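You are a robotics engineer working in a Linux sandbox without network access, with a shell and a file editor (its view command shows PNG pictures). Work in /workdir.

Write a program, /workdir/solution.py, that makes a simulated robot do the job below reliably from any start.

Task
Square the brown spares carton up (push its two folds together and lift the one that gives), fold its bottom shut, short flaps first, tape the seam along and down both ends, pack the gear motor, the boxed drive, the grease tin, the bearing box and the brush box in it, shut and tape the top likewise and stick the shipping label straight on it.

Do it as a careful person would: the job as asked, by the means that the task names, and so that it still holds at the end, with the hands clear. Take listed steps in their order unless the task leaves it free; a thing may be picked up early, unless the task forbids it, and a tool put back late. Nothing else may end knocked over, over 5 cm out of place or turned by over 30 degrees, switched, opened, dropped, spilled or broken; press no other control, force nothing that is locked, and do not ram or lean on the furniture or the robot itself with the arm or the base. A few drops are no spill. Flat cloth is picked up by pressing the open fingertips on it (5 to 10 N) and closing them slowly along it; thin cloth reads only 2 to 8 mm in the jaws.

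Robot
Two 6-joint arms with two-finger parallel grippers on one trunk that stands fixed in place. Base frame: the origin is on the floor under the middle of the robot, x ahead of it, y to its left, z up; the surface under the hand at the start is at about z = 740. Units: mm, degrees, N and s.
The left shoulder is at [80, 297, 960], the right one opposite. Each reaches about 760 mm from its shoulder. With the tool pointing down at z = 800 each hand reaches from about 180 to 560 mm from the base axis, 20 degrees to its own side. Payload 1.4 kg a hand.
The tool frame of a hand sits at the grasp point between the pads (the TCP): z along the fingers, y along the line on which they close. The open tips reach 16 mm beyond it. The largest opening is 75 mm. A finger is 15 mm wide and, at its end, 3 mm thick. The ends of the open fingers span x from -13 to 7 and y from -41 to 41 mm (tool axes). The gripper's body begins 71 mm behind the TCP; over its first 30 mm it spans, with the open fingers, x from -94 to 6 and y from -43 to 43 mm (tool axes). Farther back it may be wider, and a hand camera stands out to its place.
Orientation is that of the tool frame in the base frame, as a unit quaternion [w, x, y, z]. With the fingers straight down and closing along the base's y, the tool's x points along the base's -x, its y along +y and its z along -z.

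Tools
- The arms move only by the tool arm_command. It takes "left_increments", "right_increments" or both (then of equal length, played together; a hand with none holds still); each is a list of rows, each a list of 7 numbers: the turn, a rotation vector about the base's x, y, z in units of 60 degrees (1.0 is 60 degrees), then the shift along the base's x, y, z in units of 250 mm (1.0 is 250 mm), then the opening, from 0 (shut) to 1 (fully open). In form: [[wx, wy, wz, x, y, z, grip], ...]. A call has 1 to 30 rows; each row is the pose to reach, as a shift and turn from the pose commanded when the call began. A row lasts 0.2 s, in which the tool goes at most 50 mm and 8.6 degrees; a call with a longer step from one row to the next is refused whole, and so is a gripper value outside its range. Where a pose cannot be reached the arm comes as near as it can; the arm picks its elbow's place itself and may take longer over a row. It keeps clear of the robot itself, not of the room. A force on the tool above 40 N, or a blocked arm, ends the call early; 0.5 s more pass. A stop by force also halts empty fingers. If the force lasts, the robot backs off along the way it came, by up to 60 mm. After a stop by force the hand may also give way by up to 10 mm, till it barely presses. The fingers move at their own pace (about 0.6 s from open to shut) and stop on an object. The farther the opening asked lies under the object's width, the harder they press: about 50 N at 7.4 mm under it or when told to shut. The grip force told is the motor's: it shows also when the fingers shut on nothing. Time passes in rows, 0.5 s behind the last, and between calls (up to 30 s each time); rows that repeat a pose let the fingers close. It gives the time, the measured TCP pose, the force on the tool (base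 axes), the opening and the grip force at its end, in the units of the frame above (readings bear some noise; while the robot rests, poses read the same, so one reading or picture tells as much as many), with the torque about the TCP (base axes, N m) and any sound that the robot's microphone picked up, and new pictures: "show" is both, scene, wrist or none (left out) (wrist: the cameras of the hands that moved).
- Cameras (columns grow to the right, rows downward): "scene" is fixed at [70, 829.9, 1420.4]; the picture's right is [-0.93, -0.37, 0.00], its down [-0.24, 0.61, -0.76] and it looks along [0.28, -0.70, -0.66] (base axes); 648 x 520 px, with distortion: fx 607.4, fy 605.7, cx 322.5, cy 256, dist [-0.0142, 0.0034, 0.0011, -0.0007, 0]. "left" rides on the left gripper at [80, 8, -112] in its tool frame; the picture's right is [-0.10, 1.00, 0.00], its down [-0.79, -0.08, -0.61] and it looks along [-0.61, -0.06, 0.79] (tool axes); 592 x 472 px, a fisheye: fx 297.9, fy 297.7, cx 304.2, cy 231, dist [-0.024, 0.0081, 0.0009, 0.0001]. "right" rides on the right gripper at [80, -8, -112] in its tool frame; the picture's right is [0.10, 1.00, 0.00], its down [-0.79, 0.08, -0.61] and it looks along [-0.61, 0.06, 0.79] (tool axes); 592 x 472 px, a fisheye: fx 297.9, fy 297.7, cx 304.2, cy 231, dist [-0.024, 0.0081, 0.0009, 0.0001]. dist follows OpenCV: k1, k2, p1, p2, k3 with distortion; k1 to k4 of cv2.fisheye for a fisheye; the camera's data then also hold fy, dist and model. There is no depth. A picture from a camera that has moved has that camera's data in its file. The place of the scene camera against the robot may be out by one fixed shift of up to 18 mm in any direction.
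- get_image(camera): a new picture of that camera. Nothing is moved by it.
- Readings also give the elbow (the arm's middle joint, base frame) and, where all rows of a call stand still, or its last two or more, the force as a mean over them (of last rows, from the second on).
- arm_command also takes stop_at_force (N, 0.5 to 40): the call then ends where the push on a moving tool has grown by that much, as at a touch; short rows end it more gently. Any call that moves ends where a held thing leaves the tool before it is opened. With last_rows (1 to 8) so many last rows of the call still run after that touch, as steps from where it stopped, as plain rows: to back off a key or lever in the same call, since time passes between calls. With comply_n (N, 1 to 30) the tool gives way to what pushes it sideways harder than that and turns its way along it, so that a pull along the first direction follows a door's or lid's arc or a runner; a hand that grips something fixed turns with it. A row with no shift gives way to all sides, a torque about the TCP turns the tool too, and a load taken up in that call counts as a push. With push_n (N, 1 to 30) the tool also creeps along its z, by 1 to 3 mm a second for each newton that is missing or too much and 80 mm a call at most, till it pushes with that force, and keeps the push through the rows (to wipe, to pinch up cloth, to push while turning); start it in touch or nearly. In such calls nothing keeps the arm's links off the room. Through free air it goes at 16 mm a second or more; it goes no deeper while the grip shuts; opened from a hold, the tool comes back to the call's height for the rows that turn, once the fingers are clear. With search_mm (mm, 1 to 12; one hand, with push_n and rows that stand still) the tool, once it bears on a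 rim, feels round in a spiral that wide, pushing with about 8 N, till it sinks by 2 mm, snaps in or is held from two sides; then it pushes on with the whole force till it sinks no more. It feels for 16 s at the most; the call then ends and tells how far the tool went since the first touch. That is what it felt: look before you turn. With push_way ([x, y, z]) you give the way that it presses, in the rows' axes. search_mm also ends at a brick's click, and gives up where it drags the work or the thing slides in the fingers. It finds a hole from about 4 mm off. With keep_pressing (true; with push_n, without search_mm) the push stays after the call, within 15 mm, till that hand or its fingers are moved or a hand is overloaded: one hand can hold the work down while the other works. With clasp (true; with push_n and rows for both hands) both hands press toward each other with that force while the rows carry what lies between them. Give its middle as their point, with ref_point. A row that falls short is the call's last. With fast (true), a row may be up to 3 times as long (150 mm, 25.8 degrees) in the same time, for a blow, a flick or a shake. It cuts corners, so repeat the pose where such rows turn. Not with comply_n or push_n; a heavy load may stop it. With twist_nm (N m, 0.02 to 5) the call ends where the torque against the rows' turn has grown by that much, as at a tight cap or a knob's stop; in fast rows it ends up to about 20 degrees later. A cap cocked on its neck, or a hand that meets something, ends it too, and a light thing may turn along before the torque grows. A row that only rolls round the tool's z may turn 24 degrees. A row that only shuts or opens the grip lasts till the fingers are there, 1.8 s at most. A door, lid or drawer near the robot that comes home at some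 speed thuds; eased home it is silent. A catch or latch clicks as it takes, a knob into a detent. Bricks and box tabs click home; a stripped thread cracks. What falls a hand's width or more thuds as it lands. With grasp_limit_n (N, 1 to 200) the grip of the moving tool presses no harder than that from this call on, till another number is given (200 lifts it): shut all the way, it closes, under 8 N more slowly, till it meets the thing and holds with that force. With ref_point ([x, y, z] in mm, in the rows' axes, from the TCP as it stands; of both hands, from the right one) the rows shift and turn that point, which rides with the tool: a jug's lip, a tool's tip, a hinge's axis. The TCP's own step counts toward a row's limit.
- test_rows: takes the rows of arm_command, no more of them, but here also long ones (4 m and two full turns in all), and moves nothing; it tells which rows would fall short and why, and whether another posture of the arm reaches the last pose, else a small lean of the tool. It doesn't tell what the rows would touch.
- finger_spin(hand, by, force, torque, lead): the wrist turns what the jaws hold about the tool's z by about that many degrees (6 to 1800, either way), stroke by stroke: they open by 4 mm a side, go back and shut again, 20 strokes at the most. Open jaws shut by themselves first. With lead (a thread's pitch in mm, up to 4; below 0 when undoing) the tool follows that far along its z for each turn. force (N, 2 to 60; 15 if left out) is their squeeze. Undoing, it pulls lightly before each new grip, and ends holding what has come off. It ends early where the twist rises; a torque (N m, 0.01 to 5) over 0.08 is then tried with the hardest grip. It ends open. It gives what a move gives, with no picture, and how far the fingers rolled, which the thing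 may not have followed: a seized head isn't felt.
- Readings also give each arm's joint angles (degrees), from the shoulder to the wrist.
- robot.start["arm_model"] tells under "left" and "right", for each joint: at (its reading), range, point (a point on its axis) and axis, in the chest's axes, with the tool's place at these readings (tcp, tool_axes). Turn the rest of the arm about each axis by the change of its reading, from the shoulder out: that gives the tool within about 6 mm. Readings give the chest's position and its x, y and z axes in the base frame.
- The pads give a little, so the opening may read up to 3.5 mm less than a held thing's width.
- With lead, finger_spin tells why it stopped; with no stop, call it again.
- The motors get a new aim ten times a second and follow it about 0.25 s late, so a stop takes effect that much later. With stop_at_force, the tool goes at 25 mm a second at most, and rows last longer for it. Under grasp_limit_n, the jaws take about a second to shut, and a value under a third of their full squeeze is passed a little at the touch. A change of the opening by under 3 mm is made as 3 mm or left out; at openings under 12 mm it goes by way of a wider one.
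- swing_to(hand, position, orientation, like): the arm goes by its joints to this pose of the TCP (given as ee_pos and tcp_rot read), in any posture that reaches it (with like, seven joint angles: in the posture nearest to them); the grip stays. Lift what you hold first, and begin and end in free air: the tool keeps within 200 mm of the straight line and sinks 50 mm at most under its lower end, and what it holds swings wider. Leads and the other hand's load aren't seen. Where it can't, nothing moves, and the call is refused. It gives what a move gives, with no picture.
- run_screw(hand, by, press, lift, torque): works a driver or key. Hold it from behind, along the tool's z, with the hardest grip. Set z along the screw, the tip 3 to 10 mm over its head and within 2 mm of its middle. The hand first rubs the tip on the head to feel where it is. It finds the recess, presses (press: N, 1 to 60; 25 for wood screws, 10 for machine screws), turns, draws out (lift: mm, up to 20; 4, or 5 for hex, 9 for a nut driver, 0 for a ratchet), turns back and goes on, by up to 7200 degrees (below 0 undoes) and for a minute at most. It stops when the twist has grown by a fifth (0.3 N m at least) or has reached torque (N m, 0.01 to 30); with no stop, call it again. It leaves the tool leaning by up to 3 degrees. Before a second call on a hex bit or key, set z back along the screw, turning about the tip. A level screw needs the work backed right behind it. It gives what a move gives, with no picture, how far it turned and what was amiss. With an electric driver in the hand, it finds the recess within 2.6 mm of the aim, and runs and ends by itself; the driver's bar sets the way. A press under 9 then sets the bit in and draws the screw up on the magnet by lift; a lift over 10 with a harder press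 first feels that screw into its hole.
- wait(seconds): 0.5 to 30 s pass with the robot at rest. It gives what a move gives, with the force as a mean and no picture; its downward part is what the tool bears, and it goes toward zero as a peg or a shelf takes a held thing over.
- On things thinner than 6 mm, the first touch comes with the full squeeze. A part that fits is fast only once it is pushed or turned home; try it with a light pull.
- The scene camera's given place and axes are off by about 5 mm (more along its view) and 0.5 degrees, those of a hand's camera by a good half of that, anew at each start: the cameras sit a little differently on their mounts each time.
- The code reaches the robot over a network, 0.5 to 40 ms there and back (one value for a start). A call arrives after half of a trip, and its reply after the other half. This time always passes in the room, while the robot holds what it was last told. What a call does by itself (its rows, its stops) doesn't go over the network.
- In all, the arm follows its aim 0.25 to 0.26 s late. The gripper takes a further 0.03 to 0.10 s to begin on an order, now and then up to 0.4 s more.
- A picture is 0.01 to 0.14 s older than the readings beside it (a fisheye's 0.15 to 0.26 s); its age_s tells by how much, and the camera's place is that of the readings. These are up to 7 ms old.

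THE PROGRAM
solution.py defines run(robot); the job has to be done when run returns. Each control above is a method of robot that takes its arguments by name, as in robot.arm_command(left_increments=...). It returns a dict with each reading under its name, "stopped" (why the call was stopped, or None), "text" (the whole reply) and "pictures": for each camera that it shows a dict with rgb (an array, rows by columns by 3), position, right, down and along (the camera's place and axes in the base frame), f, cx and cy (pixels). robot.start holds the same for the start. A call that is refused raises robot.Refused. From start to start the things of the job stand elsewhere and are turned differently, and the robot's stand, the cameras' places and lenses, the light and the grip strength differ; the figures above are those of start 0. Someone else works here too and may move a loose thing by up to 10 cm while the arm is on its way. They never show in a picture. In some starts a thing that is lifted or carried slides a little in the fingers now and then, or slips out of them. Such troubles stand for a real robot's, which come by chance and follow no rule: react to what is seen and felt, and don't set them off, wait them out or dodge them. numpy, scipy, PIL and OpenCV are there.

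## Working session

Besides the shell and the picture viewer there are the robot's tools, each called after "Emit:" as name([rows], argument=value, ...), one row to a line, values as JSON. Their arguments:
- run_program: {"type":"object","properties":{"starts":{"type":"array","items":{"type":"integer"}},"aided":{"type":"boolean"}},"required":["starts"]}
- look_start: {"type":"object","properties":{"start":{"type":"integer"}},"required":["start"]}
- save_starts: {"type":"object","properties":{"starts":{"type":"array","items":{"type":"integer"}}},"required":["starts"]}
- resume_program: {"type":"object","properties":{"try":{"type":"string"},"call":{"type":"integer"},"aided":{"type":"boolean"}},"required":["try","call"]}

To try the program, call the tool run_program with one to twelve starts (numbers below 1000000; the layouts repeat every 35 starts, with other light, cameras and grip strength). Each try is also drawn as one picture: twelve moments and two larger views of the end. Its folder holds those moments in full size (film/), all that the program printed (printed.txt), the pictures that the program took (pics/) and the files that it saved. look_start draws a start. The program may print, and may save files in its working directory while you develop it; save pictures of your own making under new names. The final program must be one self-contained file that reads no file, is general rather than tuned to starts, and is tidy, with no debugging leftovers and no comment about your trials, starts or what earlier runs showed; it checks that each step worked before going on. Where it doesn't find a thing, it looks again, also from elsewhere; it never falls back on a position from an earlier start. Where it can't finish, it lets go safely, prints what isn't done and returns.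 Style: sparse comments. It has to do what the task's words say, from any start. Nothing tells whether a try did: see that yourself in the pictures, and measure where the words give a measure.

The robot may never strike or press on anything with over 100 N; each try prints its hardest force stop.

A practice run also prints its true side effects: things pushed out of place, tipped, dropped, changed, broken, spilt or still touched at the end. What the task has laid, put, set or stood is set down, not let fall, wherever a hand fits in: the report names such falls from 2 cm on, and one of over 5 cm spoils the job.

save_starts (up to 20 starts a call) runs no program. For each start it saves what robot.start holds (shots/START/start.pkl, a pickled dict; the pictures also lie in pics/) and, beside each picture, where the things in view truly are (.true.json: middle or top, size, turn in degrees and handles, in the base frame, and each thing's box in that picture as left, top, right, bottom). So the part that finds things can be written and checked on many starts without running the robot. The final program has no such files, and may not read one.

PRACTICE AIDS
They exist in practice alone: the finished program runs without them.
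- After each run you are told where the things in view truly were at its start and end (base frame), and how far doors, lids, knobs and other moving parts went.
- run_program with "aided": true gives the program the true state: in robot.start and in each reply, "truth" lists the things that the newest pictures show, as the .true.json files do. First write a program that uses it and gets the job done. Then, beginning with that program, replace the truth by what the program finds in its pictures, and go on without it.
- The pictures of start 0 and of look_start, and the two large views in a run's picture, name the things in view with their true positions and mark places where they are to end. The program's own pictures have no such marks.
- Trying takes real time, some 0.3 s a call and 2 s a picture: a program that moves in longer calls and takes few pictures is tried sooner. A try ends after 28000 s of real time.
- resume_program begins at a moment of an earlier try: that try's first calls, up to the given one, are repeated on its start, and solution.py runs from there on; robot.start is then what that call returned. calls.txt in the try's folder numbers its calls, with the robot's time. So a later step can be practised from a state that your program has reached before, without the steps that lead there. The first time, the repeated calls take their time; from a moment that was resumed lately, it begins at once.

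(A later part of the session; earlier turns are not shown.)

View /tmp/a.png

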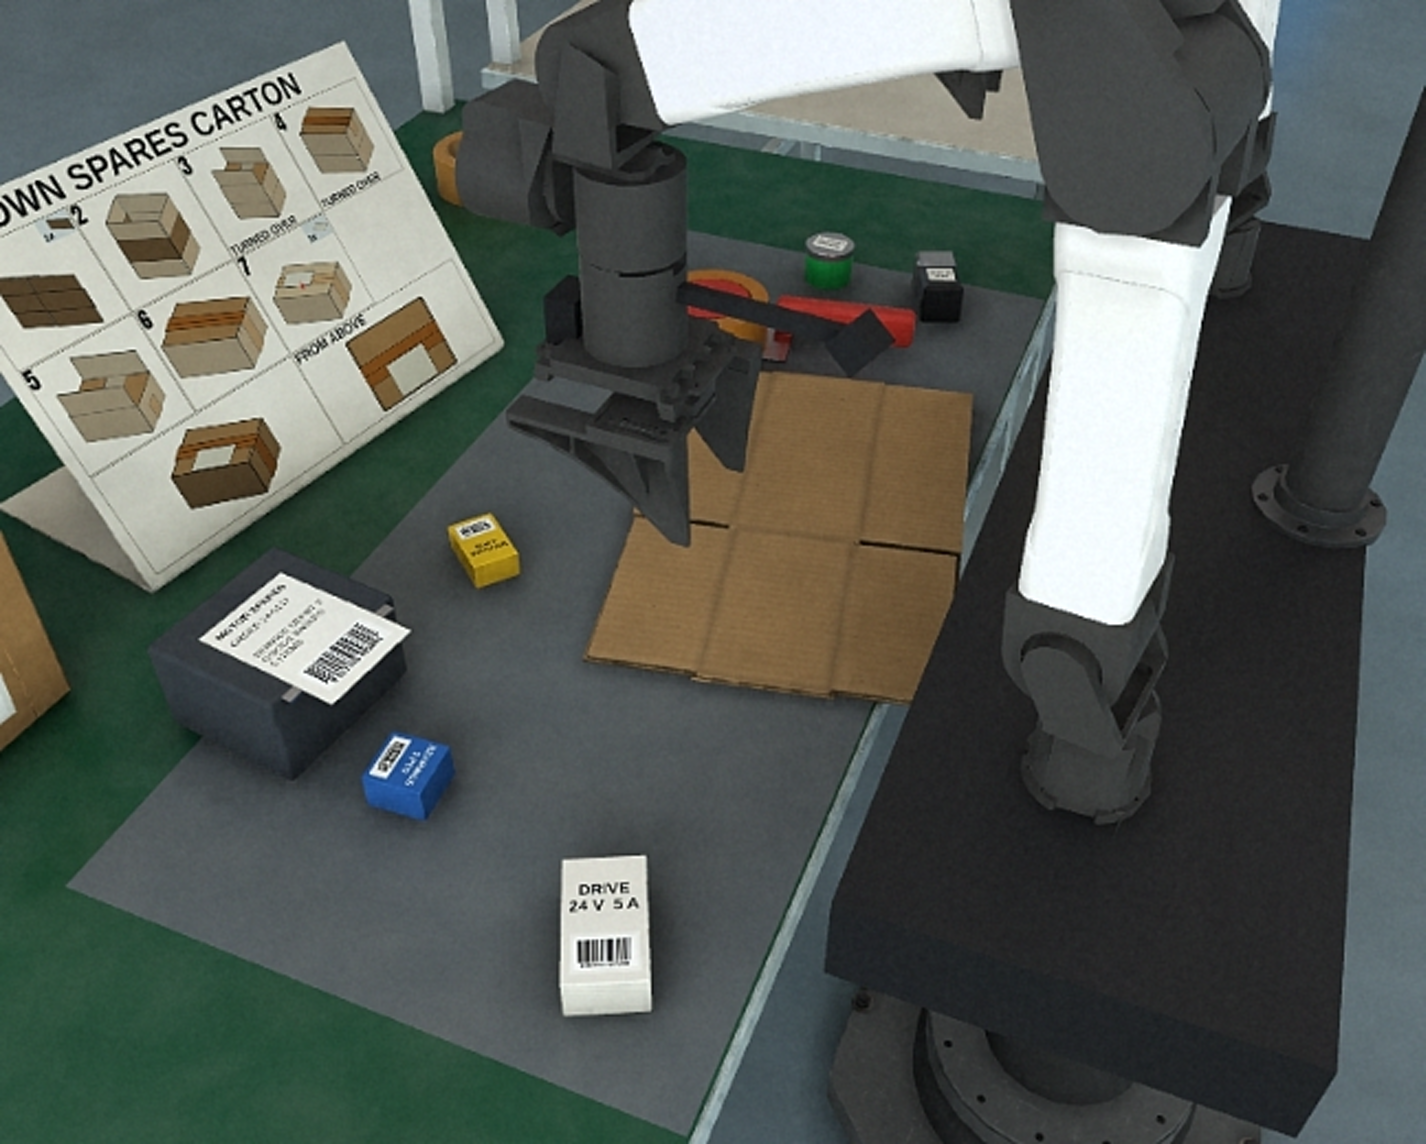

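View /tmp/b.png

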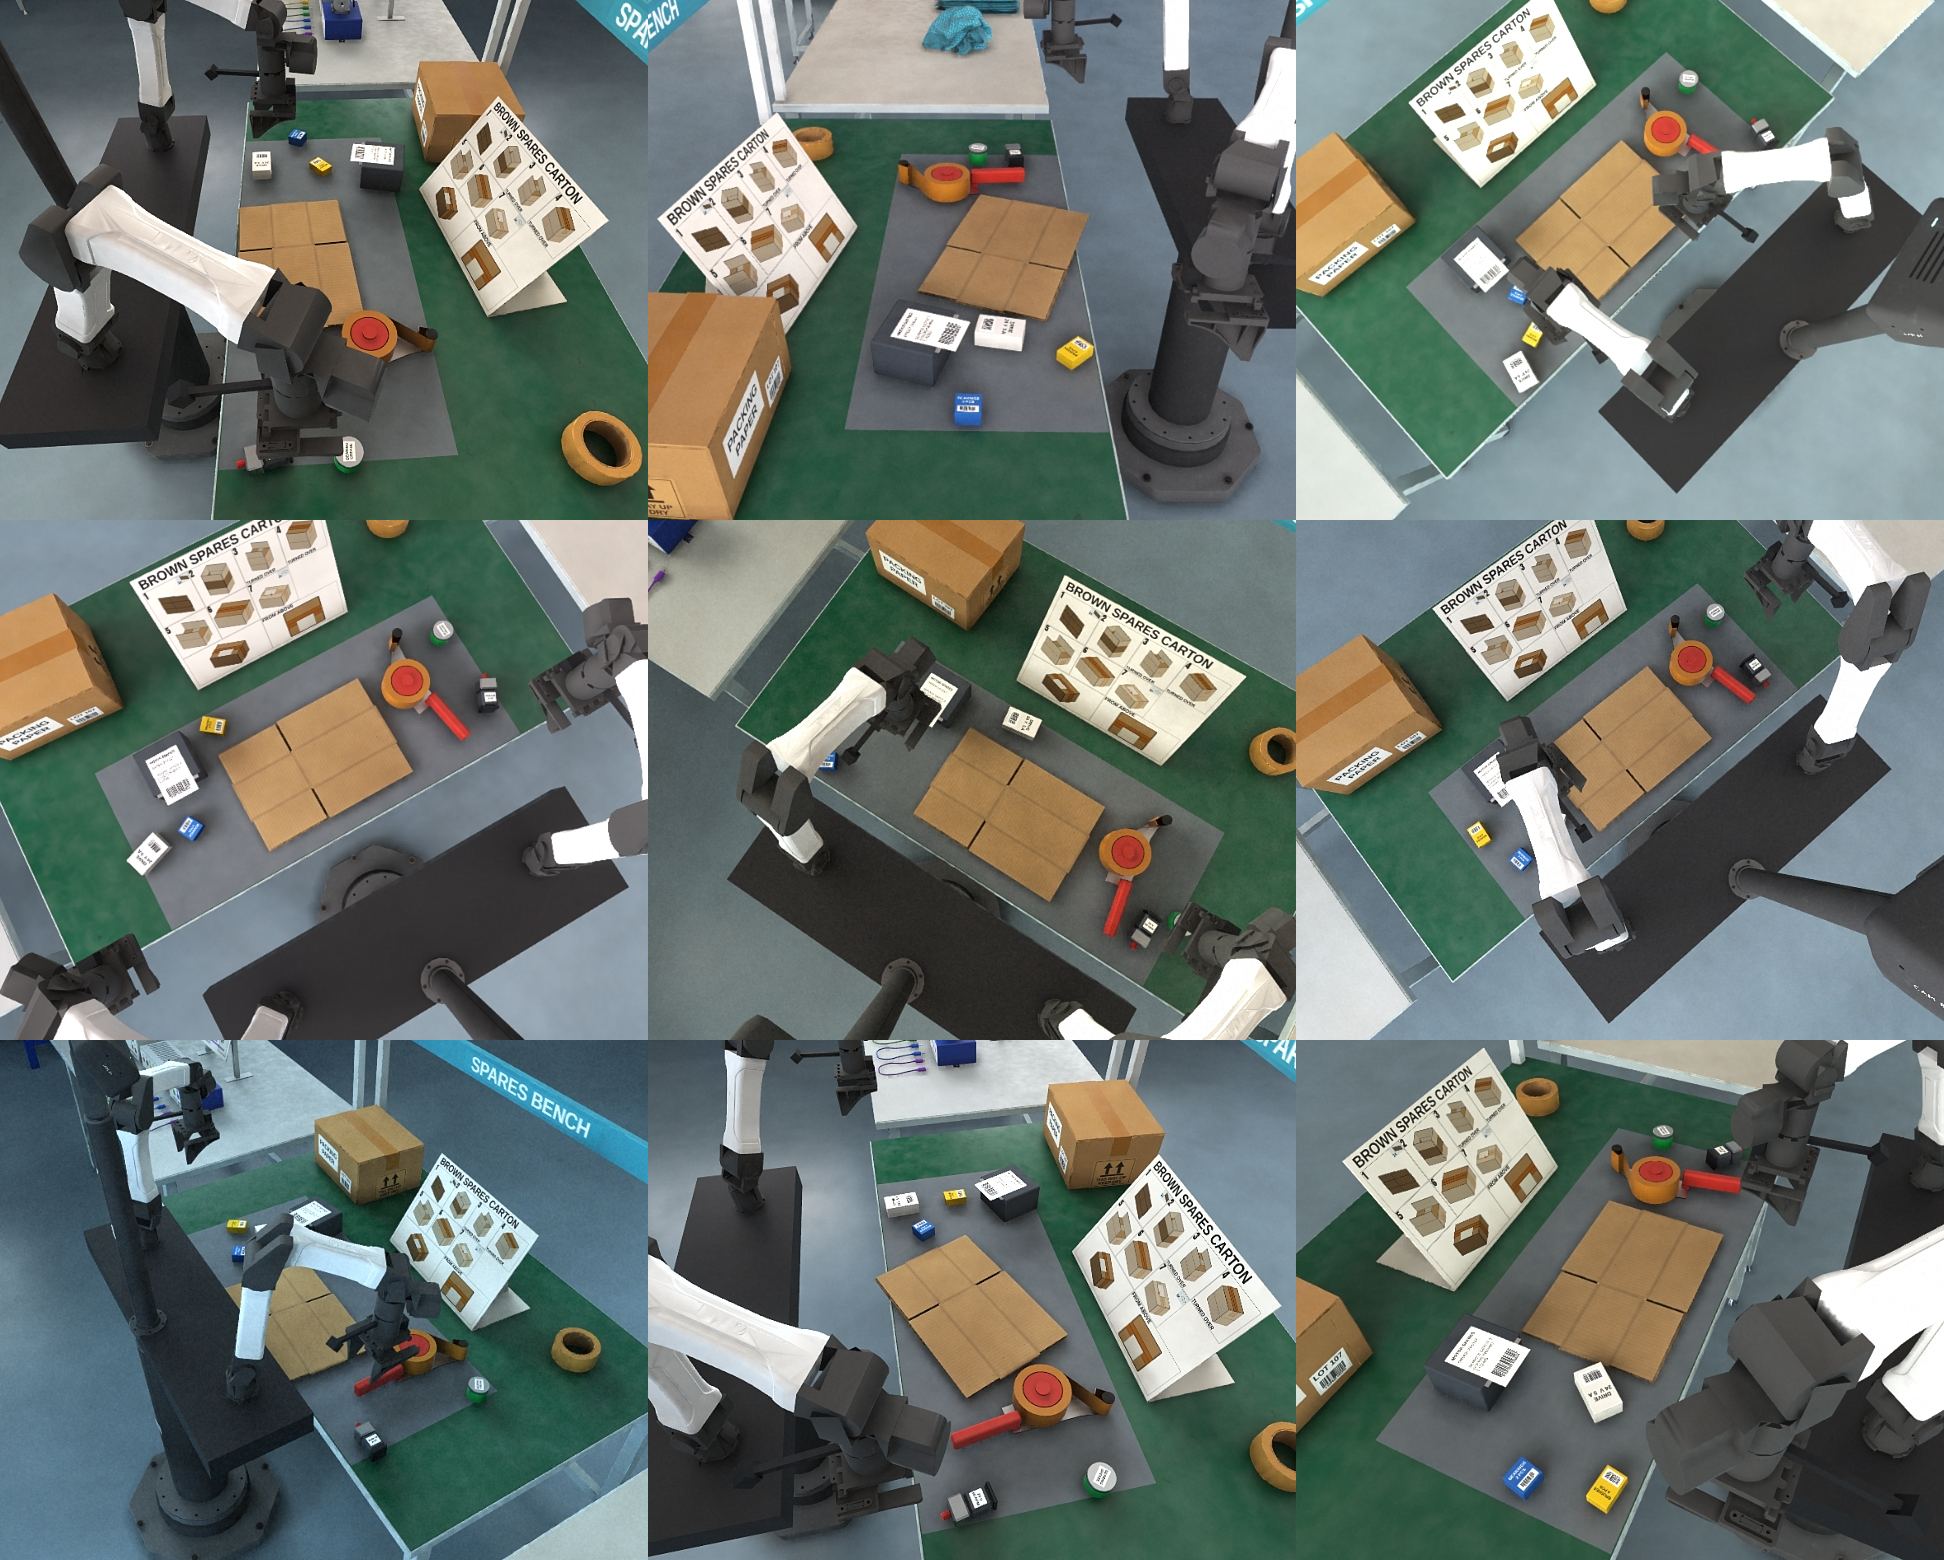

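```bash
cd /workdir; python3 - <<'E'
import json,glob,pickle
import numpy as np
for i in [4,5,9,10,13,16,17,20]:
    print('=====',i)
    d={}
    for c in ['scene','left','right']:
        for t in json.load(open(f'shots/{i}/pics/000_{c}.true.json'))['things']:
            t.pop('box',None)
            d[t['name']]=t
    for n,t in sorted(d.items()):
        if 'carton' in n: print(t)
    if i>=9: break
for i in range(37):
    s=pickle.load(open(f'shots/{i}/start.pkl','rb'))
    p=s['pictures']['scene']
    print(i,p['position'],p['along'],p['f'],p['rgb'].shape,s['pictures']['left']['f'],s['pictures']['left']['rgb'].shape,s['pictures']['left']['model'],s['left_ee_pos'],s['right_ee_pos'],s['chest position'])
E
```

```text
===== 4
{'name': 'brown spares carton', 'centre': [485.0, 80.0, 742.0], 'size': [230.0, 101.0, 4.0], 'yaw': -90.0, 'tilt': 0, 'foot_top_z': [740.0, 743.0]}
{'name': 'brown spares carton inside', 'top': [440.0, 80.0, 823.0], 'size': [218.0, 148.0], 'yaw': -90.0}
{'name': 'brown spares carton right bottom flap', 'centre': [398.0, -115.0, 745.0], 'handles': [[365.0, -89.0, 744.0]], 'moves': 'turns', 'axis': [0.0, 1.0, -0.03], 'pivot': [438.0, -115.0, 745.0], 'now': -0.0, 'shut_open': [90.0, 0.0]}
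===== 5
{'name': 'brown spares carton', 'centre': [385.0, 80.0, 742.0], 'size': [230.0, 101.0, 4.0], 'yaw': -90.0, 'tilt': 0, 'foot_top_z': [740.0, 743.0]}
{'name': 'brown spares carton front bottom flap', 'centre': [294.0, 80.0, 742.0], 'handles': [[261.0, 117.0, 742.0]], 'moves': 'turns', 'axis': [0.0, 1.0, 0.0], 'pivot': [334.0, 80.0, 742.0], 'now': 0.0, 'shut_open': [90.0, 0.0]}
{'name': 'brown spares carton front top flap', 'centre': [476.0, 80.0, 742.0], 'handles': [[509.0, 80.0, 742.0]], 'moves': 'turns', 'axis': [0.0, -1.0, 0.0], 'pivot': [436.0, 80.0, 742.0], 'now': 0.0, 'shut_open': [90.0, 0.0]}
{'name': 'brown spares carton inside', 'top': [340.0, 80.0, 823.0], 'size': [218.0, 148.0], 'yaw': -90.0}
{'name': 'brown spares carton left bottom flap', 'centre': [298.0, 115.0, 748.0], 'handles': [[265.0, 89.0, 749.0]], 'moves': 'turns', 'axis': [0.0, -1.0, 0.03], 'pivot': [338.0, 115.0, 748.0], 'now': 0.0, 'shut_open': [90.0, 0.0]}
{'name': 'brown spares carton left top flap', 'centre': [472.0, 115.0, 748.0], 'handles': [[505.0, 115.0, 748.0]], 'moves': 'turns', 'axis': [0.0, 1.0, -0.03], 'pivot': [432.0, 115.0, 748.0], 'now': 0.0, 'shut_open': [90.0, 0.0]}
{'name': 'brown spares carton left wall', 'centre': [385.0, 115.0, 748.0], 'moves': 'turns', 'axis': [-1.0, 0.0, 0.0], 'pivot': [385.0, 35.0, 749.0], 'now': 2.0, 'shut_open': [90.0, 0.0]}
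{'name': 'brown spares carton right bottom flap', 'centre': [298.0, -115.0, 745.0], 'handles': [[265.0, -89.0, 744.0]], 'moves': 'turns', 'axis': [0.0, 1.0, -0.03], 'pivot': [338.0, -115.0, 745.0], 'now': -0.0, 'shut_open': [90.0, 0.0]}
===== 9
{'name': 'brown spares carton', 'centre': [535.0, 180.0, 742.0], 'size': [230.0, 101.0, 4.0], 'yaw': -90.0, 'tilt': 0, 'foot_top_z': [740.0, 743.0]}
{'name': 'brown spares carton back bottom flap', 'centre': [444.0, 20.0, 751.0], 'handles': [[411.0, -17.0, 751.0]], 'moves': 'turns', 'axis': [0.0, -1.0, 0.0], 'pivot': [484.0, 20.0, 751.0], 'now': 0.0, 'shut_open': [90.0, 0.0]}
{'name': 'brown spares carton back top flap', 'centre': [626.0, 20.0, 751.0], 'handles': [[659.0, 20.0, 751.0]], 'moves': 'turns', 'axis': [0.0, 1.0, 0.0], 'pivot': [586.0, 20.0, 751.0], 'now': 0.0, 'shut_open': [90.0, 0.0]}
{'name': 'brown spares carton back wall', 'centre': [535.0, 20.0, 751.0], 'moves': 'turns', 'axis': [-1.0, 0.0, 0.0], 'pivot': [535.0, -95.0, 749.0], 'now': 178.0, 'shut_open': [90.0, 0.0]}
{'name': 'brown spares carton front bottom flap', 'centre': [444.0, 180.0, 742.0], 'handles': [[411.0, 217.0, 742.0]], 'moves': 'turns', 'axis': [0.0, 1.0, 0.0], 'pivot': [484.0, 180.0, 742.0], 'now': 0.0, 'shut_open': [90.0, 0.0]}
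{'name': 'brown spares carton inside', 'top': [490.0, 180.0, 823.0], 'size': [218.0, 148.0], 'yaw': -90.0}
{'name': 'brown spares carton left bottom flap', 'centre': [448.0, 215.0, 748.0], 'handles': [[415.0, 189.0, 749.0]], 'moves': 'turns', 'axis': [0.0, -1.0, 0.03], 'pivot': [488.0, 215.0, 748.0], 'now': 0.0, 'shut_open': [90.0, 0.0]}
{'name': 'brown spares carton left wall', 'centre': [535.0, 215.0, 748.0], 'moves': 'turns', 'axis': [-1.0, 0.0, 0.0], 'pivot': [535.0, 135.0, 749.0], 'now': 2.0, 'shut_open': [90.0, 0.0]}
{'name': 'brown spares carton right bottom flap', 'centre': [448.0, -15.0, 745.0], 'handles': [[415.0, 11.0, 744.0]], 'moves': 'turns', 'axis': [0.0, 1.0, -0.03], 'pivot': [488.0, -15.0, 745.0], 'now': -0.0, 'shut_open': [90.0, 0.0]}
0 [  70.   829.9 1420.4] [ 0.2826 -0.7008 -0.655 ] 607.4 (520, 648, 3) 297.9 (472, 592, 3) fisheye [304.1, 251.7, 954.5] [292.3, -409.6, 952.1] [-0.1, -0.0, 960.2]
1 [ 411.  -701.5 1547.4] [ 0.04    0.6443 -0.7637] 449.1 (520, 648, 3) 297.9 (472, 592, 3) fisheye [318.4, 237.1, 954.2] [361.0, -473.0, 953.6] [-0.1, -0.0, 960.2]
2 [ 554.3 1343.9 1591. ] [ 0.018  -0.8086 -0.588 ] 695.0 (520, 648, 3) 297.9 (472, 592, 3) fisheye [214.0, 612.6, 955.5] [309.6, -370.0, 952.6] [0.1, 0.0, 959.9]
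3 [ 150.8  359.  2187.6] [ 0.1588 -0.1554 -0.975 ] 587.1 (520, 648, 3) 297.9 (472, 592, 3) fisheye [316.4, 336.0, 955.3] [273.7, -14.7, 954.0] [0.1, 0.0, 960.0]
4 [ 284.2   80.5 1872.4] [ 0.1366 -0.0767 -0.9876] 482.9 (520, 648, 3) 297.9 (472, 592, 3) fisheye [239.0, 489.3, 992.2] [282.8, -434.2, 1014.5] [0.1, -0.1, 960.0]
5 [ 208.1    5.7 1911.3] [ 0.16    0.1009 -0.9819] 483.0 (520, 648, 3) 297.9 (472, 592, 3) fisheye [359.6, 278.6, 954.2] [285.6, -424.8, 952.4] [-0.0, -0.0, 960.0]
6 [ 192.9  176.7 1809.4] [ 0.127  -0.1068 -0.9861] 417.0 (520, 648, 3) 297.9 (472, 592, 3) fisheye [338.8, 201.1, 954.9] [368.9, -461.1, 952.1] [-0.0, 0.3, 960.1]
7 [ -278.8 -1211.8  2041.2] [ 0.3687  0.6293 -0.6841] 695.0 (520, 648, 3) 297.9 (472, 592, 3) fisheye [254.4, 475.6, 983.6] [269.2, -452.4, 953.4] [0.0, -0.1, 960.0]
8 [ 394.9 -699.5 1599.9] [ 0.1262  0.6236 -0.7715] 482.3 (520, 648, 3) 297.9 (472, 592, 3) fisheye [303.8, 552.3, 955.8] [276.0, -443.3, 953.8] [0.0, -0.1, 960.0]
9 [ 246.3  767.6 1565.3] [ 0.2558 -0.5807 -0.7729] 557.4 (520, 648, 3) 297.9 (472, 592, 3) fisheye [197.9, 522.7, 1010.3] [272.2, -1.7, 954.2] [-0.0, -0.1, 960.0]
10 [ 305.6  765.1 1590.1] [ 0.1493 -0.5903 -0.7933] 547.9 (520, 648, 3) 297.9 (472, 592, 3) fisheye [211.5, 511.0, 956.3] [294.5, -405.2, 952.9] [0.1, 0.1, 960.1]
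11 [  12.6 -928.6 2263.2] [ 0.2465  0.5328 -0.8095] 695.0 (520, 648, 3) 297.9 (472, 592, 3) fisheye [272.9, 580.3, 949.7] [290.5, -415.2, 981.9] [0.0, -0.0, 960.0]
12 [ 125.9 -124.9 1860.7] [ 0.2573  0.1355 -0.9568] 492.1 (520, 648, 3) 297.9 (472, 592, 3) fisheye [236.8, 489.6, 979.7] [284.4, -435.2, 953.1] [0.1, 0.2, 960.0]
13 [ 265.3 -668.9 1625.9] [ 0.146   0.5616 -0.8144] 489.3 (520, 648, 3) 297.9 (472, 592, 3) fisheye [338.5, 202.0, 954.7] [273.4, -450.1, 953.3] [-0.0, -0.0, 960.0]
14 [ 333.7 -791.8 1933. ] [ 0.1314  0.563  -0.816 ] 569.4 (520, 648, 3) 297.9 (472, 592, 3) fisheye [318.2, 233.6, 954.5] [267.6, -56.0, 984.5] [0.1, 0.1, 959.9]
15 [-160.5  865.9 1577.6] [ 0.4578 -0.6604 -0.5952] 695.0 (520, 648, 3) 297.9 (472, 592, 3) fisheye [340.4, 199.8, 955.2] [279.9, -434.6, 1006.1] [0.1, 0.0, 960.1]
16 [-907.1 1247.7 2142.5] [ 0.5865 -0.5567 -0.5883] 695.0 (520, 648, 3) 297.9 (472, 592, 3) fisheye [331.3, 215.2, 954.3] [292.2, -415.4, 988.4] [0.1, -0.1, 960.0]
17 [-223.5 -950.7 2191.5] [ 0.3147  0.5509 -0.7729] 695.0 (520, 648, 3) 297.9 (472, 592, 3) fisheye [336.6, 269.8, 955.3] [301.1, -396.1, 951.6] [-0.0, -0.1, 960.1]
18 [ 179.2 -463.2 1654.7] [ 0.3071  0.5363 -0.7862] 505.1 (520, 648, 3) 297.9 (472, 592, 3) fisheye [366.8, 347.8, 954.6] [271.1, -10.4, 954.1] [-0.1, -0.0, 960.2]
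19 [  243.2 -1050.1  1601.5] [ 0.218   0.7714 -0.5979] 695.0 (520, 648, 3) 297.9 (472, 592, 3) fisheye [320.9, 338.1, 984.4] [273.4, 10.5, 953.3] [0.1, -0.0, 959.9]
20 [ 203.6  685.1 1680.3] [ 0.1552 -0.5164 -0.8422] 511.3 (520, 648, 3) 297.9 (472, 592, 3) fisheye [273.9, 578.2, 954.9] [269.8, -34.7, 954.8] [0.2, 0.0, 959.8]
21 [-864.9 1378.5 2212.5] [ 0.538  -0.5831 -0.6087] 695.0 (520, 648, 3) 297.9 (472, 592, 3) fisheye [316.2, 235.7, 955.1] [303.6, -389.4, 951.6] [0.0, -0.1, 960.1]
22 [ 258.   770.6 1617. ] [ 0.2044 -0.5305 -0.8227] 525.2 (520, 648, 3) 297.9 (472, 592, 3) fisheye [272.9, 285.7, 977.3] [271.7, -22.5, 954.5] [-0.0, -0.1, 960.0]
23 [ 223.3  155.7 1850.4] [ 0.18   -0.1414 -0.9735] 459.1 (520, 648, 3) 297.9 (472, 592, 3) fisheye [255.9, 473.1, 954.7] [336.1, -513.9, 955.5] [-0.0, -0.1, 960.0]
24 [ 161.5 -534.7 1716.6] [ 0.2593  0.4319 -0.8638] 491.5 (520, 648, 3) 297.9 (472, 592, 3) fisheye [245.8, 480.1, 1008.1] [276.5, -445.9, 977.5] [-0.1, -0.1, 960.1]
25 [-980.5 1133.  2244.4] [ 0.6015 -0.5166 -0.6094] 695.0 (520, 648, 3) 297.9 (472, 592, 3) fisheye [255.9, 473.1, 1007.7] [270.2, -456.3, 953.1] [0.0, -0.1, 959.8]
26 [ 328.9  735.1 1684. ] [ 0.1765 -0.4852 -0.8564] 536.0 (520, 648, 3) 297.9 (472, 592, 3) fisheye [217.5, 617.0, 955.6] [272.4, 1.2, 954.2] [0.0, -0.1, 959.9]
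27 [-327.5 -472.3 1818.7] [ 0.4932  0.4609 -0.7378] 695.0 (520, 648, 3) 297.9 (472, 592, 3) fisheye [195.7, 621.6, 956.1] [314.0, -354.9, 950.5] [-0.2, -0.0, 960.0]
28 [ 265.1 -504.5 1690.8] [ 0.1905  0.4716 -0.861 ] 503.4 (520, 648, 3) 297.9 (472, 592, 3) fisheye [320.7, 229.6, 1005.3] [270.4, -28.8, 954.7] [-0.0, -0.0, 960.0]
29 [ 131.7 -685.6 1392.9] [ 0.3995  0.6704 -0.6253] 565.9 (520, 648, 3) 297.9 (472, 592, 3) fisheye [359.4, 330.9, 954.1] [271.2, -34.8, 980.5] [0.1, 0.1, 960.1]
30 [ 291.9 -645.6 1641. ] [ 0.1864  0.5249 -0.8305] 464.7 (520, 648, 3) 297.9 (472, 592, 3) fisheye [255.0, 99.2, 1011.9] [262.7, -71.5, 994.0] [-0.0, -0.1, 960.2]
31 [ 335.6  601.9 1704.6] [ 0.1602 -0.4403 -0.8835] 546.8 (520, 648, 3) 297.9 (472, 592, 3) fisheye [213.4, 514.3, 1008.7] [294.8, -403.3, 951.3] [-0.0, -0.1, 959.9]
32 [-313.6 1068.6 2028.3] [ 0.4018 -0.5963 -0.6949] 695.0 (520, 648, 3) 297.9 (472, 592, 3) fisheye [295.5, 156.9, 1025.6] [352.0, -486.8, 953.0] [0.1, -0.0, 959.7]
33 [ 232.5  479.  1733.1] [ 0.2669 -0.4444 -0.8551] 618.5 (520, 648, 3) 297.9 (472, 592, 3) fisheye [325.9, 525.2, 954.8] [263.2, -466.4, 953.6] [0.0, 0.1, 960.0]
34 [ 220.5  726.3 1602.9] [ 0.2747 -0.5296 -0.8026] 533.4 (520, 648, 3) 297.9 (472, 592, 3) fisheye [201.1, 520.3, 976.0] [271.7, -31.2, 975.5] [0.0, 0.1, 960.0]
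35 [ -34.6  785.3 1415.5] [ 0.382  -0.664  -0.6428] 642.3 (520, 648, 3) 297.9 (472, 592, 3) fisheye [310.4, 244.8, 995.3] [294.3, -412.5, 953.0] [0.1, -0.2, 960.0]
36 [ 215.6 -546.3 1656.3] [ 0.165   0.4745 -0.8647] 458.9 (520, 648, 3) 297.9 (472, 592, 3) fisheye [309.1, 247.7, 1025.6] [288.1, -427.5, 953.2] [0.0, 0.1, 959.8]
```

```bash
cd /workdir; python3 -c "
import cv2,numpy as np
ims=[cv2.imread(f'shots/{i}/pics/000_scene.png') for i in range(10,22)]
cv2.imwrite('/tmp/b.png',np.vstack([np.hstack([cv2.resize(x,(486,390)) for x in ims[i*4:i*4+4]]) for i in range(3)]))
"
```

```text
(no output)
```

View /tmp/b.png

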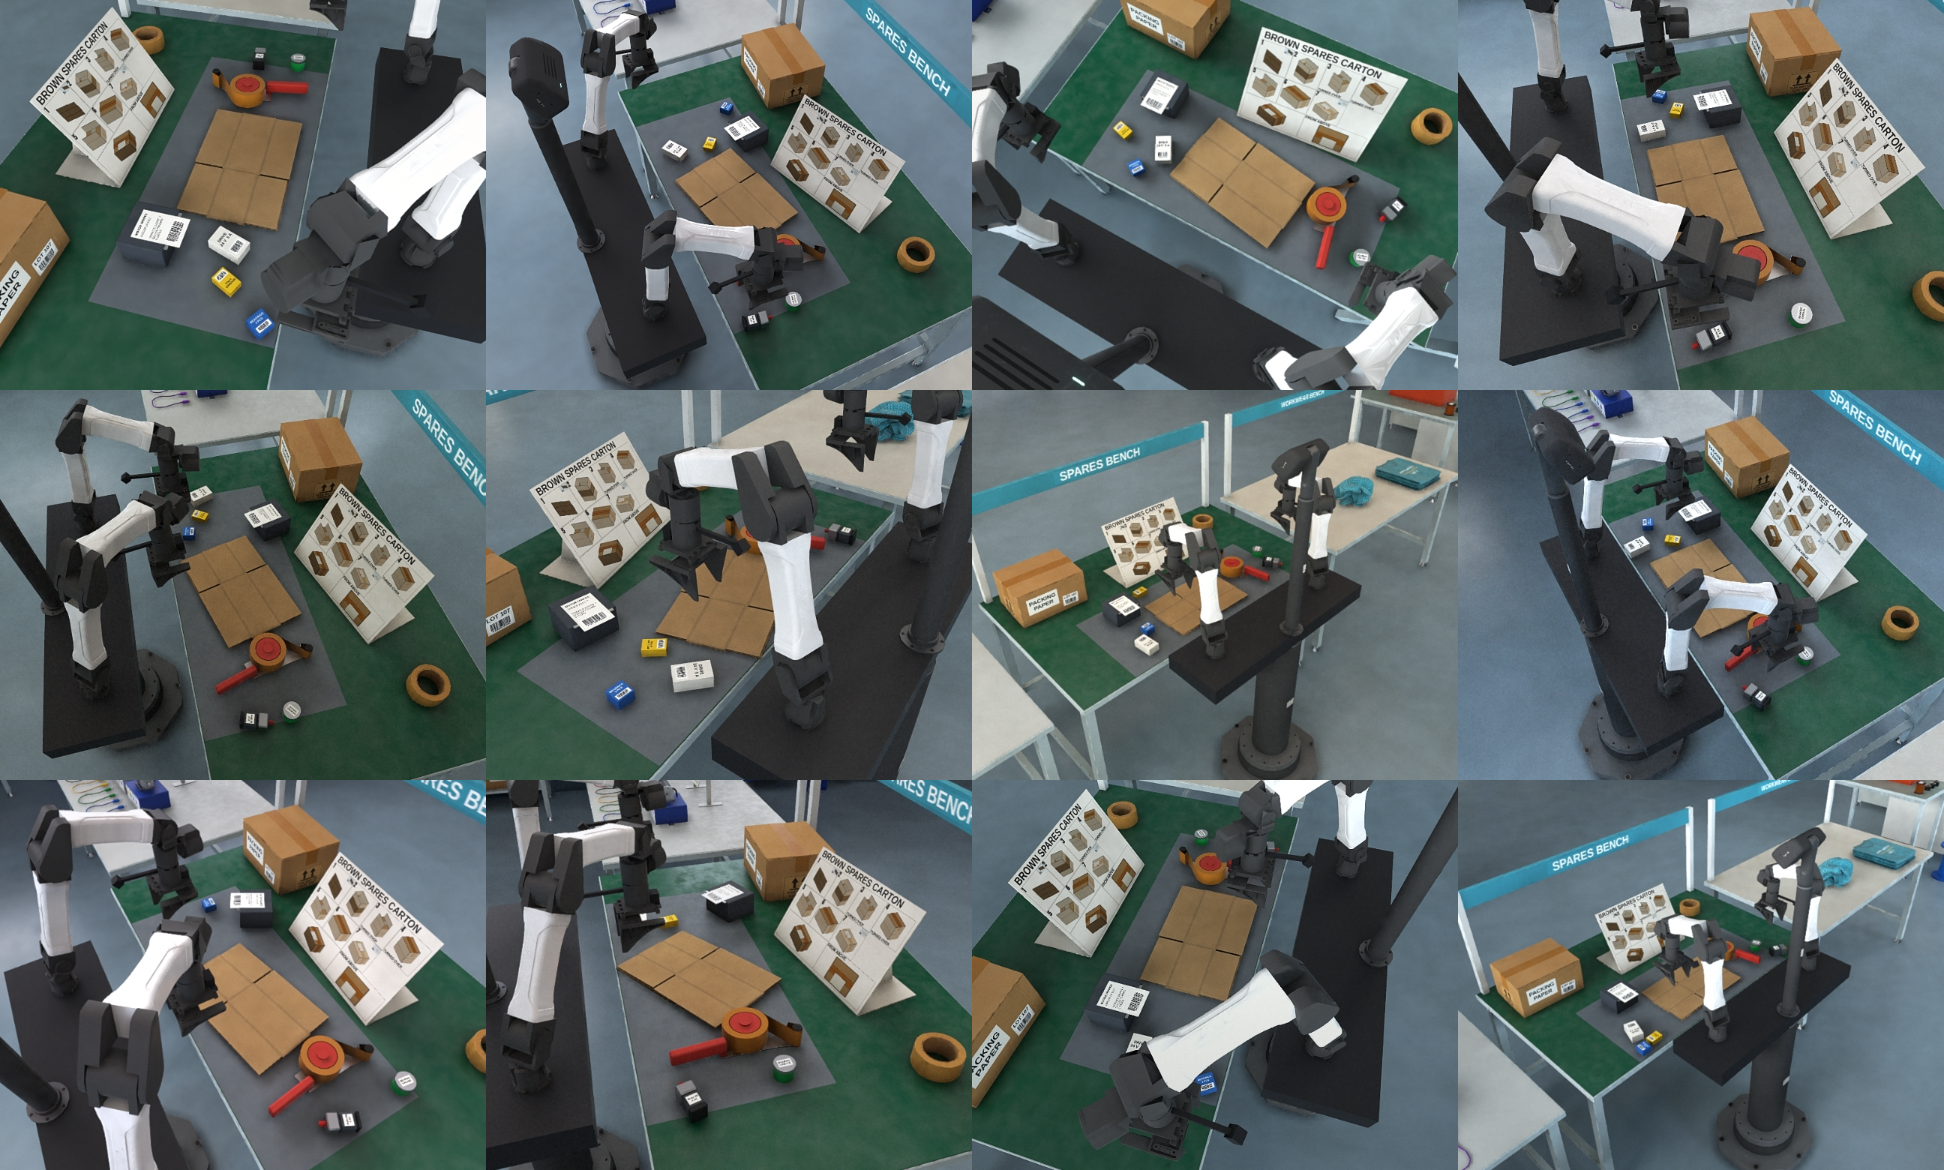

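```bash
mkdir -p /workdir/dev && cd /workdir && cat > dev/camerr.py <<'E'
import json,pickle,numpy as np,cv2
from scipy.optimize import least_squares
from scipy.spatial.transform import Rotation as Rot
def proj(p,P,R=None,t=None):
    if R is None: R=np.array([p['right'],p['down'],p['along']]).T; t=np.array(p['position'])
    X=(np.asarray(P,float)-t)@R
    if p['model']=='fisheye':
        r=np.hypot(X[:,0],X[:,1]); th=np.arctan2(r,X[:,2]); k=p['dist']
        td=th*(1+k[0]*th**2+k[1]*th**4+k[2]*th**6+k[3]*th**8); s=td/np.maximum(r,1e-9)
        return np.c_[p['f']*X[:,0]*s+p['cx'],p['fy']*X[:,1]*s+p['cy']]
    x,y=X[:,0]/X[:,2],X[:,1]/X[:,2]; r2=x*x+y*y; k=p['dist']; a=1+k[0]*r2+k[1]*r2**2+k[4]*r2**3
    return np.c_[p['f']*(x*a+2*k[2]*x*y+k[3]*(r2+2*x*x))+p['cx'],p['fy']*(y*a+k[2]*(r2+2*y*y)+2*k[3]*x*y)+p['cy']]
def corners(t):
    s=np.array(t['size'])/2; a=np.radians(t['yaw']); R=np.array([[np.cos(a),-np.sin(a),0],[np.sin(a),np.cos(a),0],[0,0,1]])
    return np.array([[i,j,k] for i in(-1,1) for j in(-1,1) for k in(-1,1)])*s@R.T+t['centre']
if __name__=='__main__':
  for i in range(0,37,2):
    s=pickle.load(open(f'shots/{i}/start.pkl','rb'))
    for c in ['scene','left','right']:
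        p=s['pictures'][c]; H,W=p['rgb'].shape[:2]
        th=[t for t in json.load(open(f'shots/{i}/pics/000_{c}.true.json'))['things'] if 'box' in t and 'size' in t and len(t['size'])==3 and t['name']!='red tape gun']
        R0=np.array([p['right'],p['down'],p['along']]).T; t0=np.array(p['position'])
        def res(v):
            R=Rot.from_rotvec(v[:3]).as_matrix()@R0; o=[]
            for t in th:
                u=proj(p,corners(t),R,t0+v[3:]); b=np.r_[u.min(0),u.max(0)]; B=np.array(t['box'])
                ok=(B>1)&(B<np.array([W,H,W,H])-2)
                o+=list((b-B)[ok])
            return np.r_[o,v[3:]*0.02]
        if len(th)<3: continue
        r=least_squares(res,np.zeros(6),loss='soft_l1')
        print(i,c,len(th),'rms0 %.1f rms %.1f'%(np.sqrt(np.mean(res(np.zeros(6))**2)),np.sqrt(np.mean(r.fun**2))),np.round(np.degrees(r.x[:3]),1),np.round(r.x[3:],1))
E
python3 dev/camerr.py
```

```text
0 scene 8 rms0 16.1 rms 14.8 [0.2 0.7 0.2] [ 5.  -4.9 19. ]
0 left 8 rms0 26.5 rms 26.8 [ 0.7  0.6 -2.1] [ 4.6 -1.4 -0.9]
0 right 7 rms0 10.5 rms 2.1 [3.4 2.5 1.7] [13.3 -5.3 12.5]
2 scene 7 rms0 7.6 rms 4.7 [-0.7  0.  -0.6] [10.3  4.7  2.2]
2 left 4 rms0 16.0 rms 4.2 [ 5.1 -4.2 -3. ] [-52.3   3.5  -6.9]
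2 right 6 rms0 15.0 rms 2.5 [-5.2  9.4 -0.9] [-20.7  34.  118.7]
4 scene 6 rms0 3.6 rms 1.6 [0.5 0.5 0.3] [16.8 -5.7  8.4]
4 left 4 rms0 6.6 rms 4.1 [0.9 7.7 0.7] [34.   1.1 41.7]
4 right 6 rms0 7.0 rms 2.0 [0.4 1.  1.2] [ 0.9  7.7 16.3]
6 scene 7 rms0 9.1 rms 9.0 [0.2 0.5 0.1] [ 8.5 -5.2 20.8]
6 left 7 rms0 7.7 rms 3.6 [ 0.5 -0.3  2.4] [-2.8 -0.7 -6.1]
6 right 6 rms0 10.8 rms 2.3 [ 2.3  4.2 -1.6] [12.2  1.  18.5]
8 scene 6 rms0 4.8 rms 2.2 [-1.9 -0.1 -0.4] [-8.8 34.8 40.2]
8 left 5 rms0 14.0 rms 10.4 [-1.3 -0.9 -1. ] [-9.9 -3.6 -1.2]
8 right 6 rms0 11.8 rms 4.6 [-0.3 -0.6  1. ] [-27.1  14.7  29.6]
10 scene 7 rms0 16.0 rms 15.8 [-0.3 -0.1 -0.1] [-1.8 24.7  7.8]
10 left 5 rms0 13.4 rms 5.6 [ 0.6 -2.3 -4.2] [-12.8   4.2  -7. ]
10 right 6 rms0 8.1 rms 1.0 [1.6 5.2 0. ] [ 8.2  6.6 22.2]
12 scene 6 rms0 4.6 rms 1.7 [-0.1 -0.   0.2] [ 1.  15.3  1.5]
12 left 6 rms0 10.1 rms 7.8 [ 1.4  1.8 -1. ] [ 1.9 -2.8  5. ]
12 right 6 rms0 4.9 rms 2.6 [-2.5  0.4 -1.7] [-11.9  14.7  27.7]
14 scene 6 rms0 4.1 rms 2.0 [-1.3  1.6 -0.9] [25.6  9.1 38.5]
14 left 7 rms0 9.2 rms 8.4 [ 0.6 -4.  -0.9] [-24.4  -0.7 -13.9]
14 right 5 rms0 9.6 rms 2.0 [-2.7 -2.9  2.2] [-2.8  8.2 -7.3]
16 scene 8 rms0 7.1 rms 4.2 [-0.2 -0.3 -0.3] [-35.7  14.7  24.9]
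16 left 7 rms0 17.1 rms 14.1 [ 1.2 -2.8 -2.5] [-7.8  6.8 -7.2]
16 right 7 rms0 5.2 rms 2.8 [-3.5  2.7 -0.4] [-4.6 22.3 57. ]
18 scene 4 rms0 8.0 rms 2.3 [-2.6  1.7 -0.9] [ 2.8 62.2 76.4]
18 left 7 rms0 11.0 rms 9.8 [ 2.1 -4.7 -0.9] [-25.   -6.2 -12.5]
18 right 5 rms0 9.0 rms 1.6 [ 3. -0. -2.] [-4.7  4.3  0.1]
20 scene 6 rms0 17.9 rms 17.5 [-0.4  0.4 -0.4] [1.  6.  2.8]
20 left 6 rms0 18.8 rms 17.1 [-1.7  2.2  0.2] [ 8.  -5.7  7.6]
20 right 6 rms0 3.8 rms 2.8 [0.8 2.  1.1] [  7.9 -19.7   8.9]
22 scene 7 rms0 8.0 rms 6.9 [ 0.2 -0.5  0.1] [1.1 1.6 6.9]
22 left 4 rms0 11.3 rms 1.5 [ 0.7 -5.  -3.9] [-13.8   4.5 -13.7]
22 right 5 rms0 14.1 rms 4.7 [-4.6  1.2 -3.7] [ 6.1 16.8 19. ]
24 scene 6 rms0 4.1 rms 2.8 [-1.7  0.2  0.5] [-0.9 13.7 29.7]
24 left 5 rms0 16.8 rms 14.1 [-1.3  2.4 -2.3] [15.7  7.9  9.9]
24 right 6 rms0 7.2 rms 2.1 [-2.8 -1.3  1.2] [-8.3  6.3 15. ]
26 scene 7 rms0 8.2 rms 7.2 [-0.6  0.   0.1] [ 6.9 17.1  7.4]
26 left 4 rms0 6.7 rms 1.2 [ 1.6 -0.6  0. ] [ -5.9  -1.5 -11.8]
26 right 6 rms0 11.9 rms 3.6 [-4.4  0.6  0.8] [9.8 7.7 0.4]
28 scene 6 rms0 9.3 rms 6.6 [-3.1  3.6 -0.3] [33.7 40.3 77. ]
28 left 5 rms0 8.3 rms 5.0 [ 1.2 -5.3  2. ] [-38.4  -7.4 -25.6]
28 right 6 rms0 8.4 rms 4.9 [ 2.1 -0.8  0.3] [-3.   4.4 -0.6]
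30 scene 6 rms0 3.4 rms 2.2 [-1.5  0.7  0.4] [17.3 24.3 35.4]
30 left 5 rms0 10.9 rms 5.8 [ 2.3 -3.7 -0.4] [-17.5   3.7 -15.6]
30 right 6 rms0 11.0 rms 10.3 [ 0.7 -2.2  1.7] [-8.1 -7.5 -0.1]
32 scene 7 rms0 7.5 rms 5.7 [ 0.  -0.2  0. ] [-21.2   3.   24. ]
32 left 6 rms0 13.8 rms 5.9 [ 1.  -0.2  3.6] [-7.2  0.8 -3.8]
32 right 5 rms0 9.2 rms 5.9 [ 0.   3.7 -1.1] [ 5.8 13.1 34.2]
34 scene 7 rms0 11.7 rms 8.4 [-0.4  0.9 -0.4] [-2.3  2.8 12.1]
34 left 6 rms0 13.0 rms 5.2 [ 2.8 -2.3 -4.2] [-19.6  -0.1  10.1]
34 right 6 rms0 6.1 rms 3.3 [-0.3 -1.9 -1.3] [-8.4 20.7  1.7]
36 scene 6 rms0 4.2 rms 2.7 [-3.4  1.4 -0.5] [20.6 54.9 64.9]
36 left 7 rms0 9.9 rms 6.8 [ 1.8  2.5 -1.8] [6.  5.4 7.5]
36 right 6 rms0 4.9 rms 1.9 [-0.2  3.9 -0.8] [18.2 -0.9 33.3]
```

```bash
cd /workdir && python3 - <<'E'
import pickle,numpy as np
for i in [0,1,2,3,9]:
  s=pickle.load(open(f'shots/{i}/start.pkl','rb'))
  for h in ['left','right']:
    m=s['arm_model'][h]; P=np.array(m['point']); A=np.array(m['axis']); T=np.array(m['tool_axes']); tcp=np.array(m['tcp'])
    # intersection of axes 6 and 7
    M=np.c_[A[5],-A[6]]; k=np.linalg.lstsq(M,P[6]-P[5],rcond=None)[0]; W=P[5]+k[0]*A[5]; W2=P[6]+k[1]*A[6]
    u=P[3]-P[1]; f=P[4]-P[3]
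    print(i,h,m['at'],'L1 %.1f L2 %.1f L3 %.1f'%(np.linalg.norm(u),np.linalg.norm(f),np.linalg.norm(W-P[4])),'gap',np.round(np.linalg.norm(W-W2),2),'tcp',np.round(T@(tcp-W),1),
      'a1 %.2f a2 %.2f'%(np.degrees(np.arctan2(np.hypot(*u[:2]),u[2]))-m['at'][1],np.degrees(np.arctan2(np.hypot(*f[:2]),f[2]))-m['at'][1]-m['at'][3]), np.round(np.array(s[h+'_ee_pos'])-s['chest position']-tcp,1))
E
```

```text
0 left [9.49, 4.71, 0.0, 105.48, 69.9, 90.02, 9.56] L1 264.0 L2 252.2 L3 74.0 gap 0.07 tcp [ 44.    0.  166.3] a1 0.01 a2 -13.77 [ 0.2 -0.2 -0.3]
0 right [-21.2, 6.06, 0.0, 104.64, 69.53, 90.82, -21.1] L1 264.0 L2 252.3 L3 74.1 gap 0.04 tcp [ 43.9   0.  166.3] a1 -0.01 a2 -13.78 [ 0.   0.1 -0.3]
1 left [12.03, 8.13, 0.0, 101.68, 70.06, 90.54, 12.19] L1 264.0 L2 252.2 L3 74.0 gap 0.05 tcp [ 4.400e+01 -1.000e-01  1.663e+02] a1 -0.00 a2 -13.78 [ 0.2  0.1 -0.3]
1 right [-26.27, 24.97, 0.0, 80.01, 74.46, 90.84, -26.19] L1 264.0 L2 252.2 L3 74.0 gap 0.0 tcp [ 44.    0.  166.2] a1 0.02 a2 -13.75 [ 0.1 -0.1 -0.2]
2 left [-57.4, 21.49, 0.0, 84.57, 73.61, 90.63, -57.03] L1 264.1 L2 252.2 L3 73.9 gap 0.0 tcp [ 44.   -0.  166.3] a1 -0.00 a2 -13.74 [0.  0.1 0.1]
2 right [-13.05, 7.15, 0.0, 103.34, 69.85, 90.64, -13.03] L1 264.0 L2 252.2 L3 74.0 gap 0.01 tcp [ 44.    0.  166.3] a1 -0.00 a2 -13.77 [-0.2 -0.1  0.2]
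3 left [-6.64, 6.77, 0.0, 103.05, 70.06, 90.31, -7.01] L1 264.0 L2 252.2 L3 74.0 gap 0.03 tcp [ 44.    0.  166.3] a1 -0.00 a2 -13.74 [-0.  -0.2  0.1]
3 right [48.04, 25.08, 0.0, 79.74, 75.08, 90.24, 47.96] L1 264.0 L2 252.2 L3 74.1 gap 0.03 tcp [ 4.400e+01 -1.000e-01  1.662e+02] a1 -0.00 a2 -13.77 [-0.  -0.1  0. ]
9 left [-50.37, 3.25, 0.0, 94.41, 81.92, 90.78, -50.22] L1 264.0 L2 252.3 L3 74.1 gap 0.01 tcp [ 44.   -0.  166.3] a1 -0.01 a2 -13.76 [ 0.2  0.  -0. ]
9 right [49.25, 27.32, 0.0, 76.47, 76.19, 89.74, 49.09] L1 264.0 L2 252.3 L3 73.9 gap 0.01 tcp [ 44.   -0.  166.3] a1 -0.02 a2 -13.74 [-0.1 -0.1 -0.1]
```

```bash
cd /workdir && cat > dev/kin.py <<'E'
import numpy as np
from scipy.spatial.transform import Rotation as Rot

X, Y, Z = np.eye(3)
SIDE = {'left': 1, 'right': -1}
LIMITS = np.array([[-148, 173], [-88, 118], [2, 175], [-88, 88], [2, 178], [-118, 118]], float)


def vec(*a):
    return np.array(a, float)


def unit(v):
    v = np.asarray(v, float)
    return v / max(np.linalg.norm(v), 1e-9)


def rot(axis, deg):
    return Rot.from_rotvec(unit(axis) * np.radians(deg)).as_matrix()


def rotvec(R):
    return Rot.from_matrix(R).as_rotvec()


def frame(z, x):
    """Tool axes with the fingers along z and the camera's side toward x."""
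    z = unit(z)
    x = unit(np.asarray(x, float) - np.dot(x, z) * z)
    return np.column_stack([x, np.cross(z, x), z])


def joints_for(hand, p, R):
    """Joint angles (elbow up) for a tool pose, or None where it is out of reach."""
    s = SIDE[hand]
    w = p - 166.3 * R[:, 2] - 44 * R[:, 0] - vec(60, 300 * s, 960)
    az = np.arctan2(w[1], w[0])
    e, n = vec(np.cos(az), np.sin(az), 0), vec(-np.sin(az), np.cos(az), 0)
    z = R[:, 2]
    out = np.arcsin(np.clip(z @ n, -1, 1))
    pitch = np.arctan2(z @ e, z[2])
    if pitch < -np.pi / 4:
        pitch += 2 * np.pi
    r, h = w @ e - 20 - 74 * np.sin(pitch), w[2] - 74 * np.cos(pitch)
    c = (r * r + h * h - 264 ** 2 - 252.25 ** 2) / (2 * 264 * 252.25)
    if abs(c) > 1:
        return None
    bend = np.arccos(c)
    q2 = np.arctan2(r, h) - np.arctan2(252.25 * np.sin(bend), 264 + 252.25 * np.cos(bend))
    q3 = bend + np.radians(13.76)
    x0 = np.cos(pitch) * e - np.sin(pitch) * Z
    roll = np.arctan2(R[:, 0] @ np.cross(z, x0), R[:, 0] @ x0)
    return np.degrees([-s * az, q2, q3, pitch - q2 - q3, np.pi / 2 - s * out, -s * roll])


def margin(hand, p, R):
    """Degrees left to the nearest joint stop or to the stretched elbow."""
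    q = joints_for(hand, p, R)
    if q is None:
        return -99.0
    return min((q - LIMITS[:, 0]).min(), (LIMITS[:, 1] - q).min(), (q[2] - 24) / 2)
E
python3 - <<'E'
import sys; sys.path.insert(0,'dev')
from kin import *
import pickle
for i in [0,1,2,3,9]:
  s=pickle.load(open(f'shots/{i}/start.pkl','rb'))
  for h in ['left','right']:
    q=s[h+'_tcp_rot']; R=Rot.from_quat([*q[1:],q[0]]).as_matrix()
    print(h,np.round(joints_for(h,np.array(s[h+'_ee_pos']),R),1),s[h+'_joint angles'])
E
```

```text
left [  9.5   4.8 105.5  69.9  90.    9.6] [9.5, 4.7, 0.0, 105.5, 69.9, 90.0, 9.6]
right [-21.2   6.  104.7  69.5  89.2 -21.1] [-21.2, 6.1, 0.0, 104.6, 69.5, 90.8, -21.1]
left [ 12.    8.2 101.7  70.   89.5  12.1] [12.0, 8.1, 0.0, 101.7, 70.1, 90.5, 12.2]
right [-26.3  25.   80.   74.5  89.1 -26.2] [-26.3, 25.0, 0.0, 80.0, 74.5, 90.8, -26.2]
left [-57.4  21.6  84.5  73.7  89.4 -57. ] [-57.4, 21.5, 0.0, 84.6, 73.6, 90.6, -57.0]
right [-13.1   7.2 103.2  70.   89.4 -13.1] [-13.0, 7.1, 0.0, 103.3, 69.9, 90.6, -13.0]
left [ -6.6   6.7 103.   70.1  89.7  -6.9] [-6.6, 6.8, 0.0, 103.1, 70.1, 90.3, -7.0]
right [48.  25.1 79.7 75.1 89.8 47.9] [48.0, 25.1, 0.0, 79.7, 75.1, 90.2, 48.0]
left [-50.3   3.3  94.4  81.9  89.2 -50.2] [-50.4, 3.3, 0.0, 94.4, 81.9, 90.8, -50.2]
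right [49.2 27.3 76.6 76.1 90.3 49.1] [49.2, 27.3, 0.0, 76.5, 76.2, 89.7, 49.1]
```

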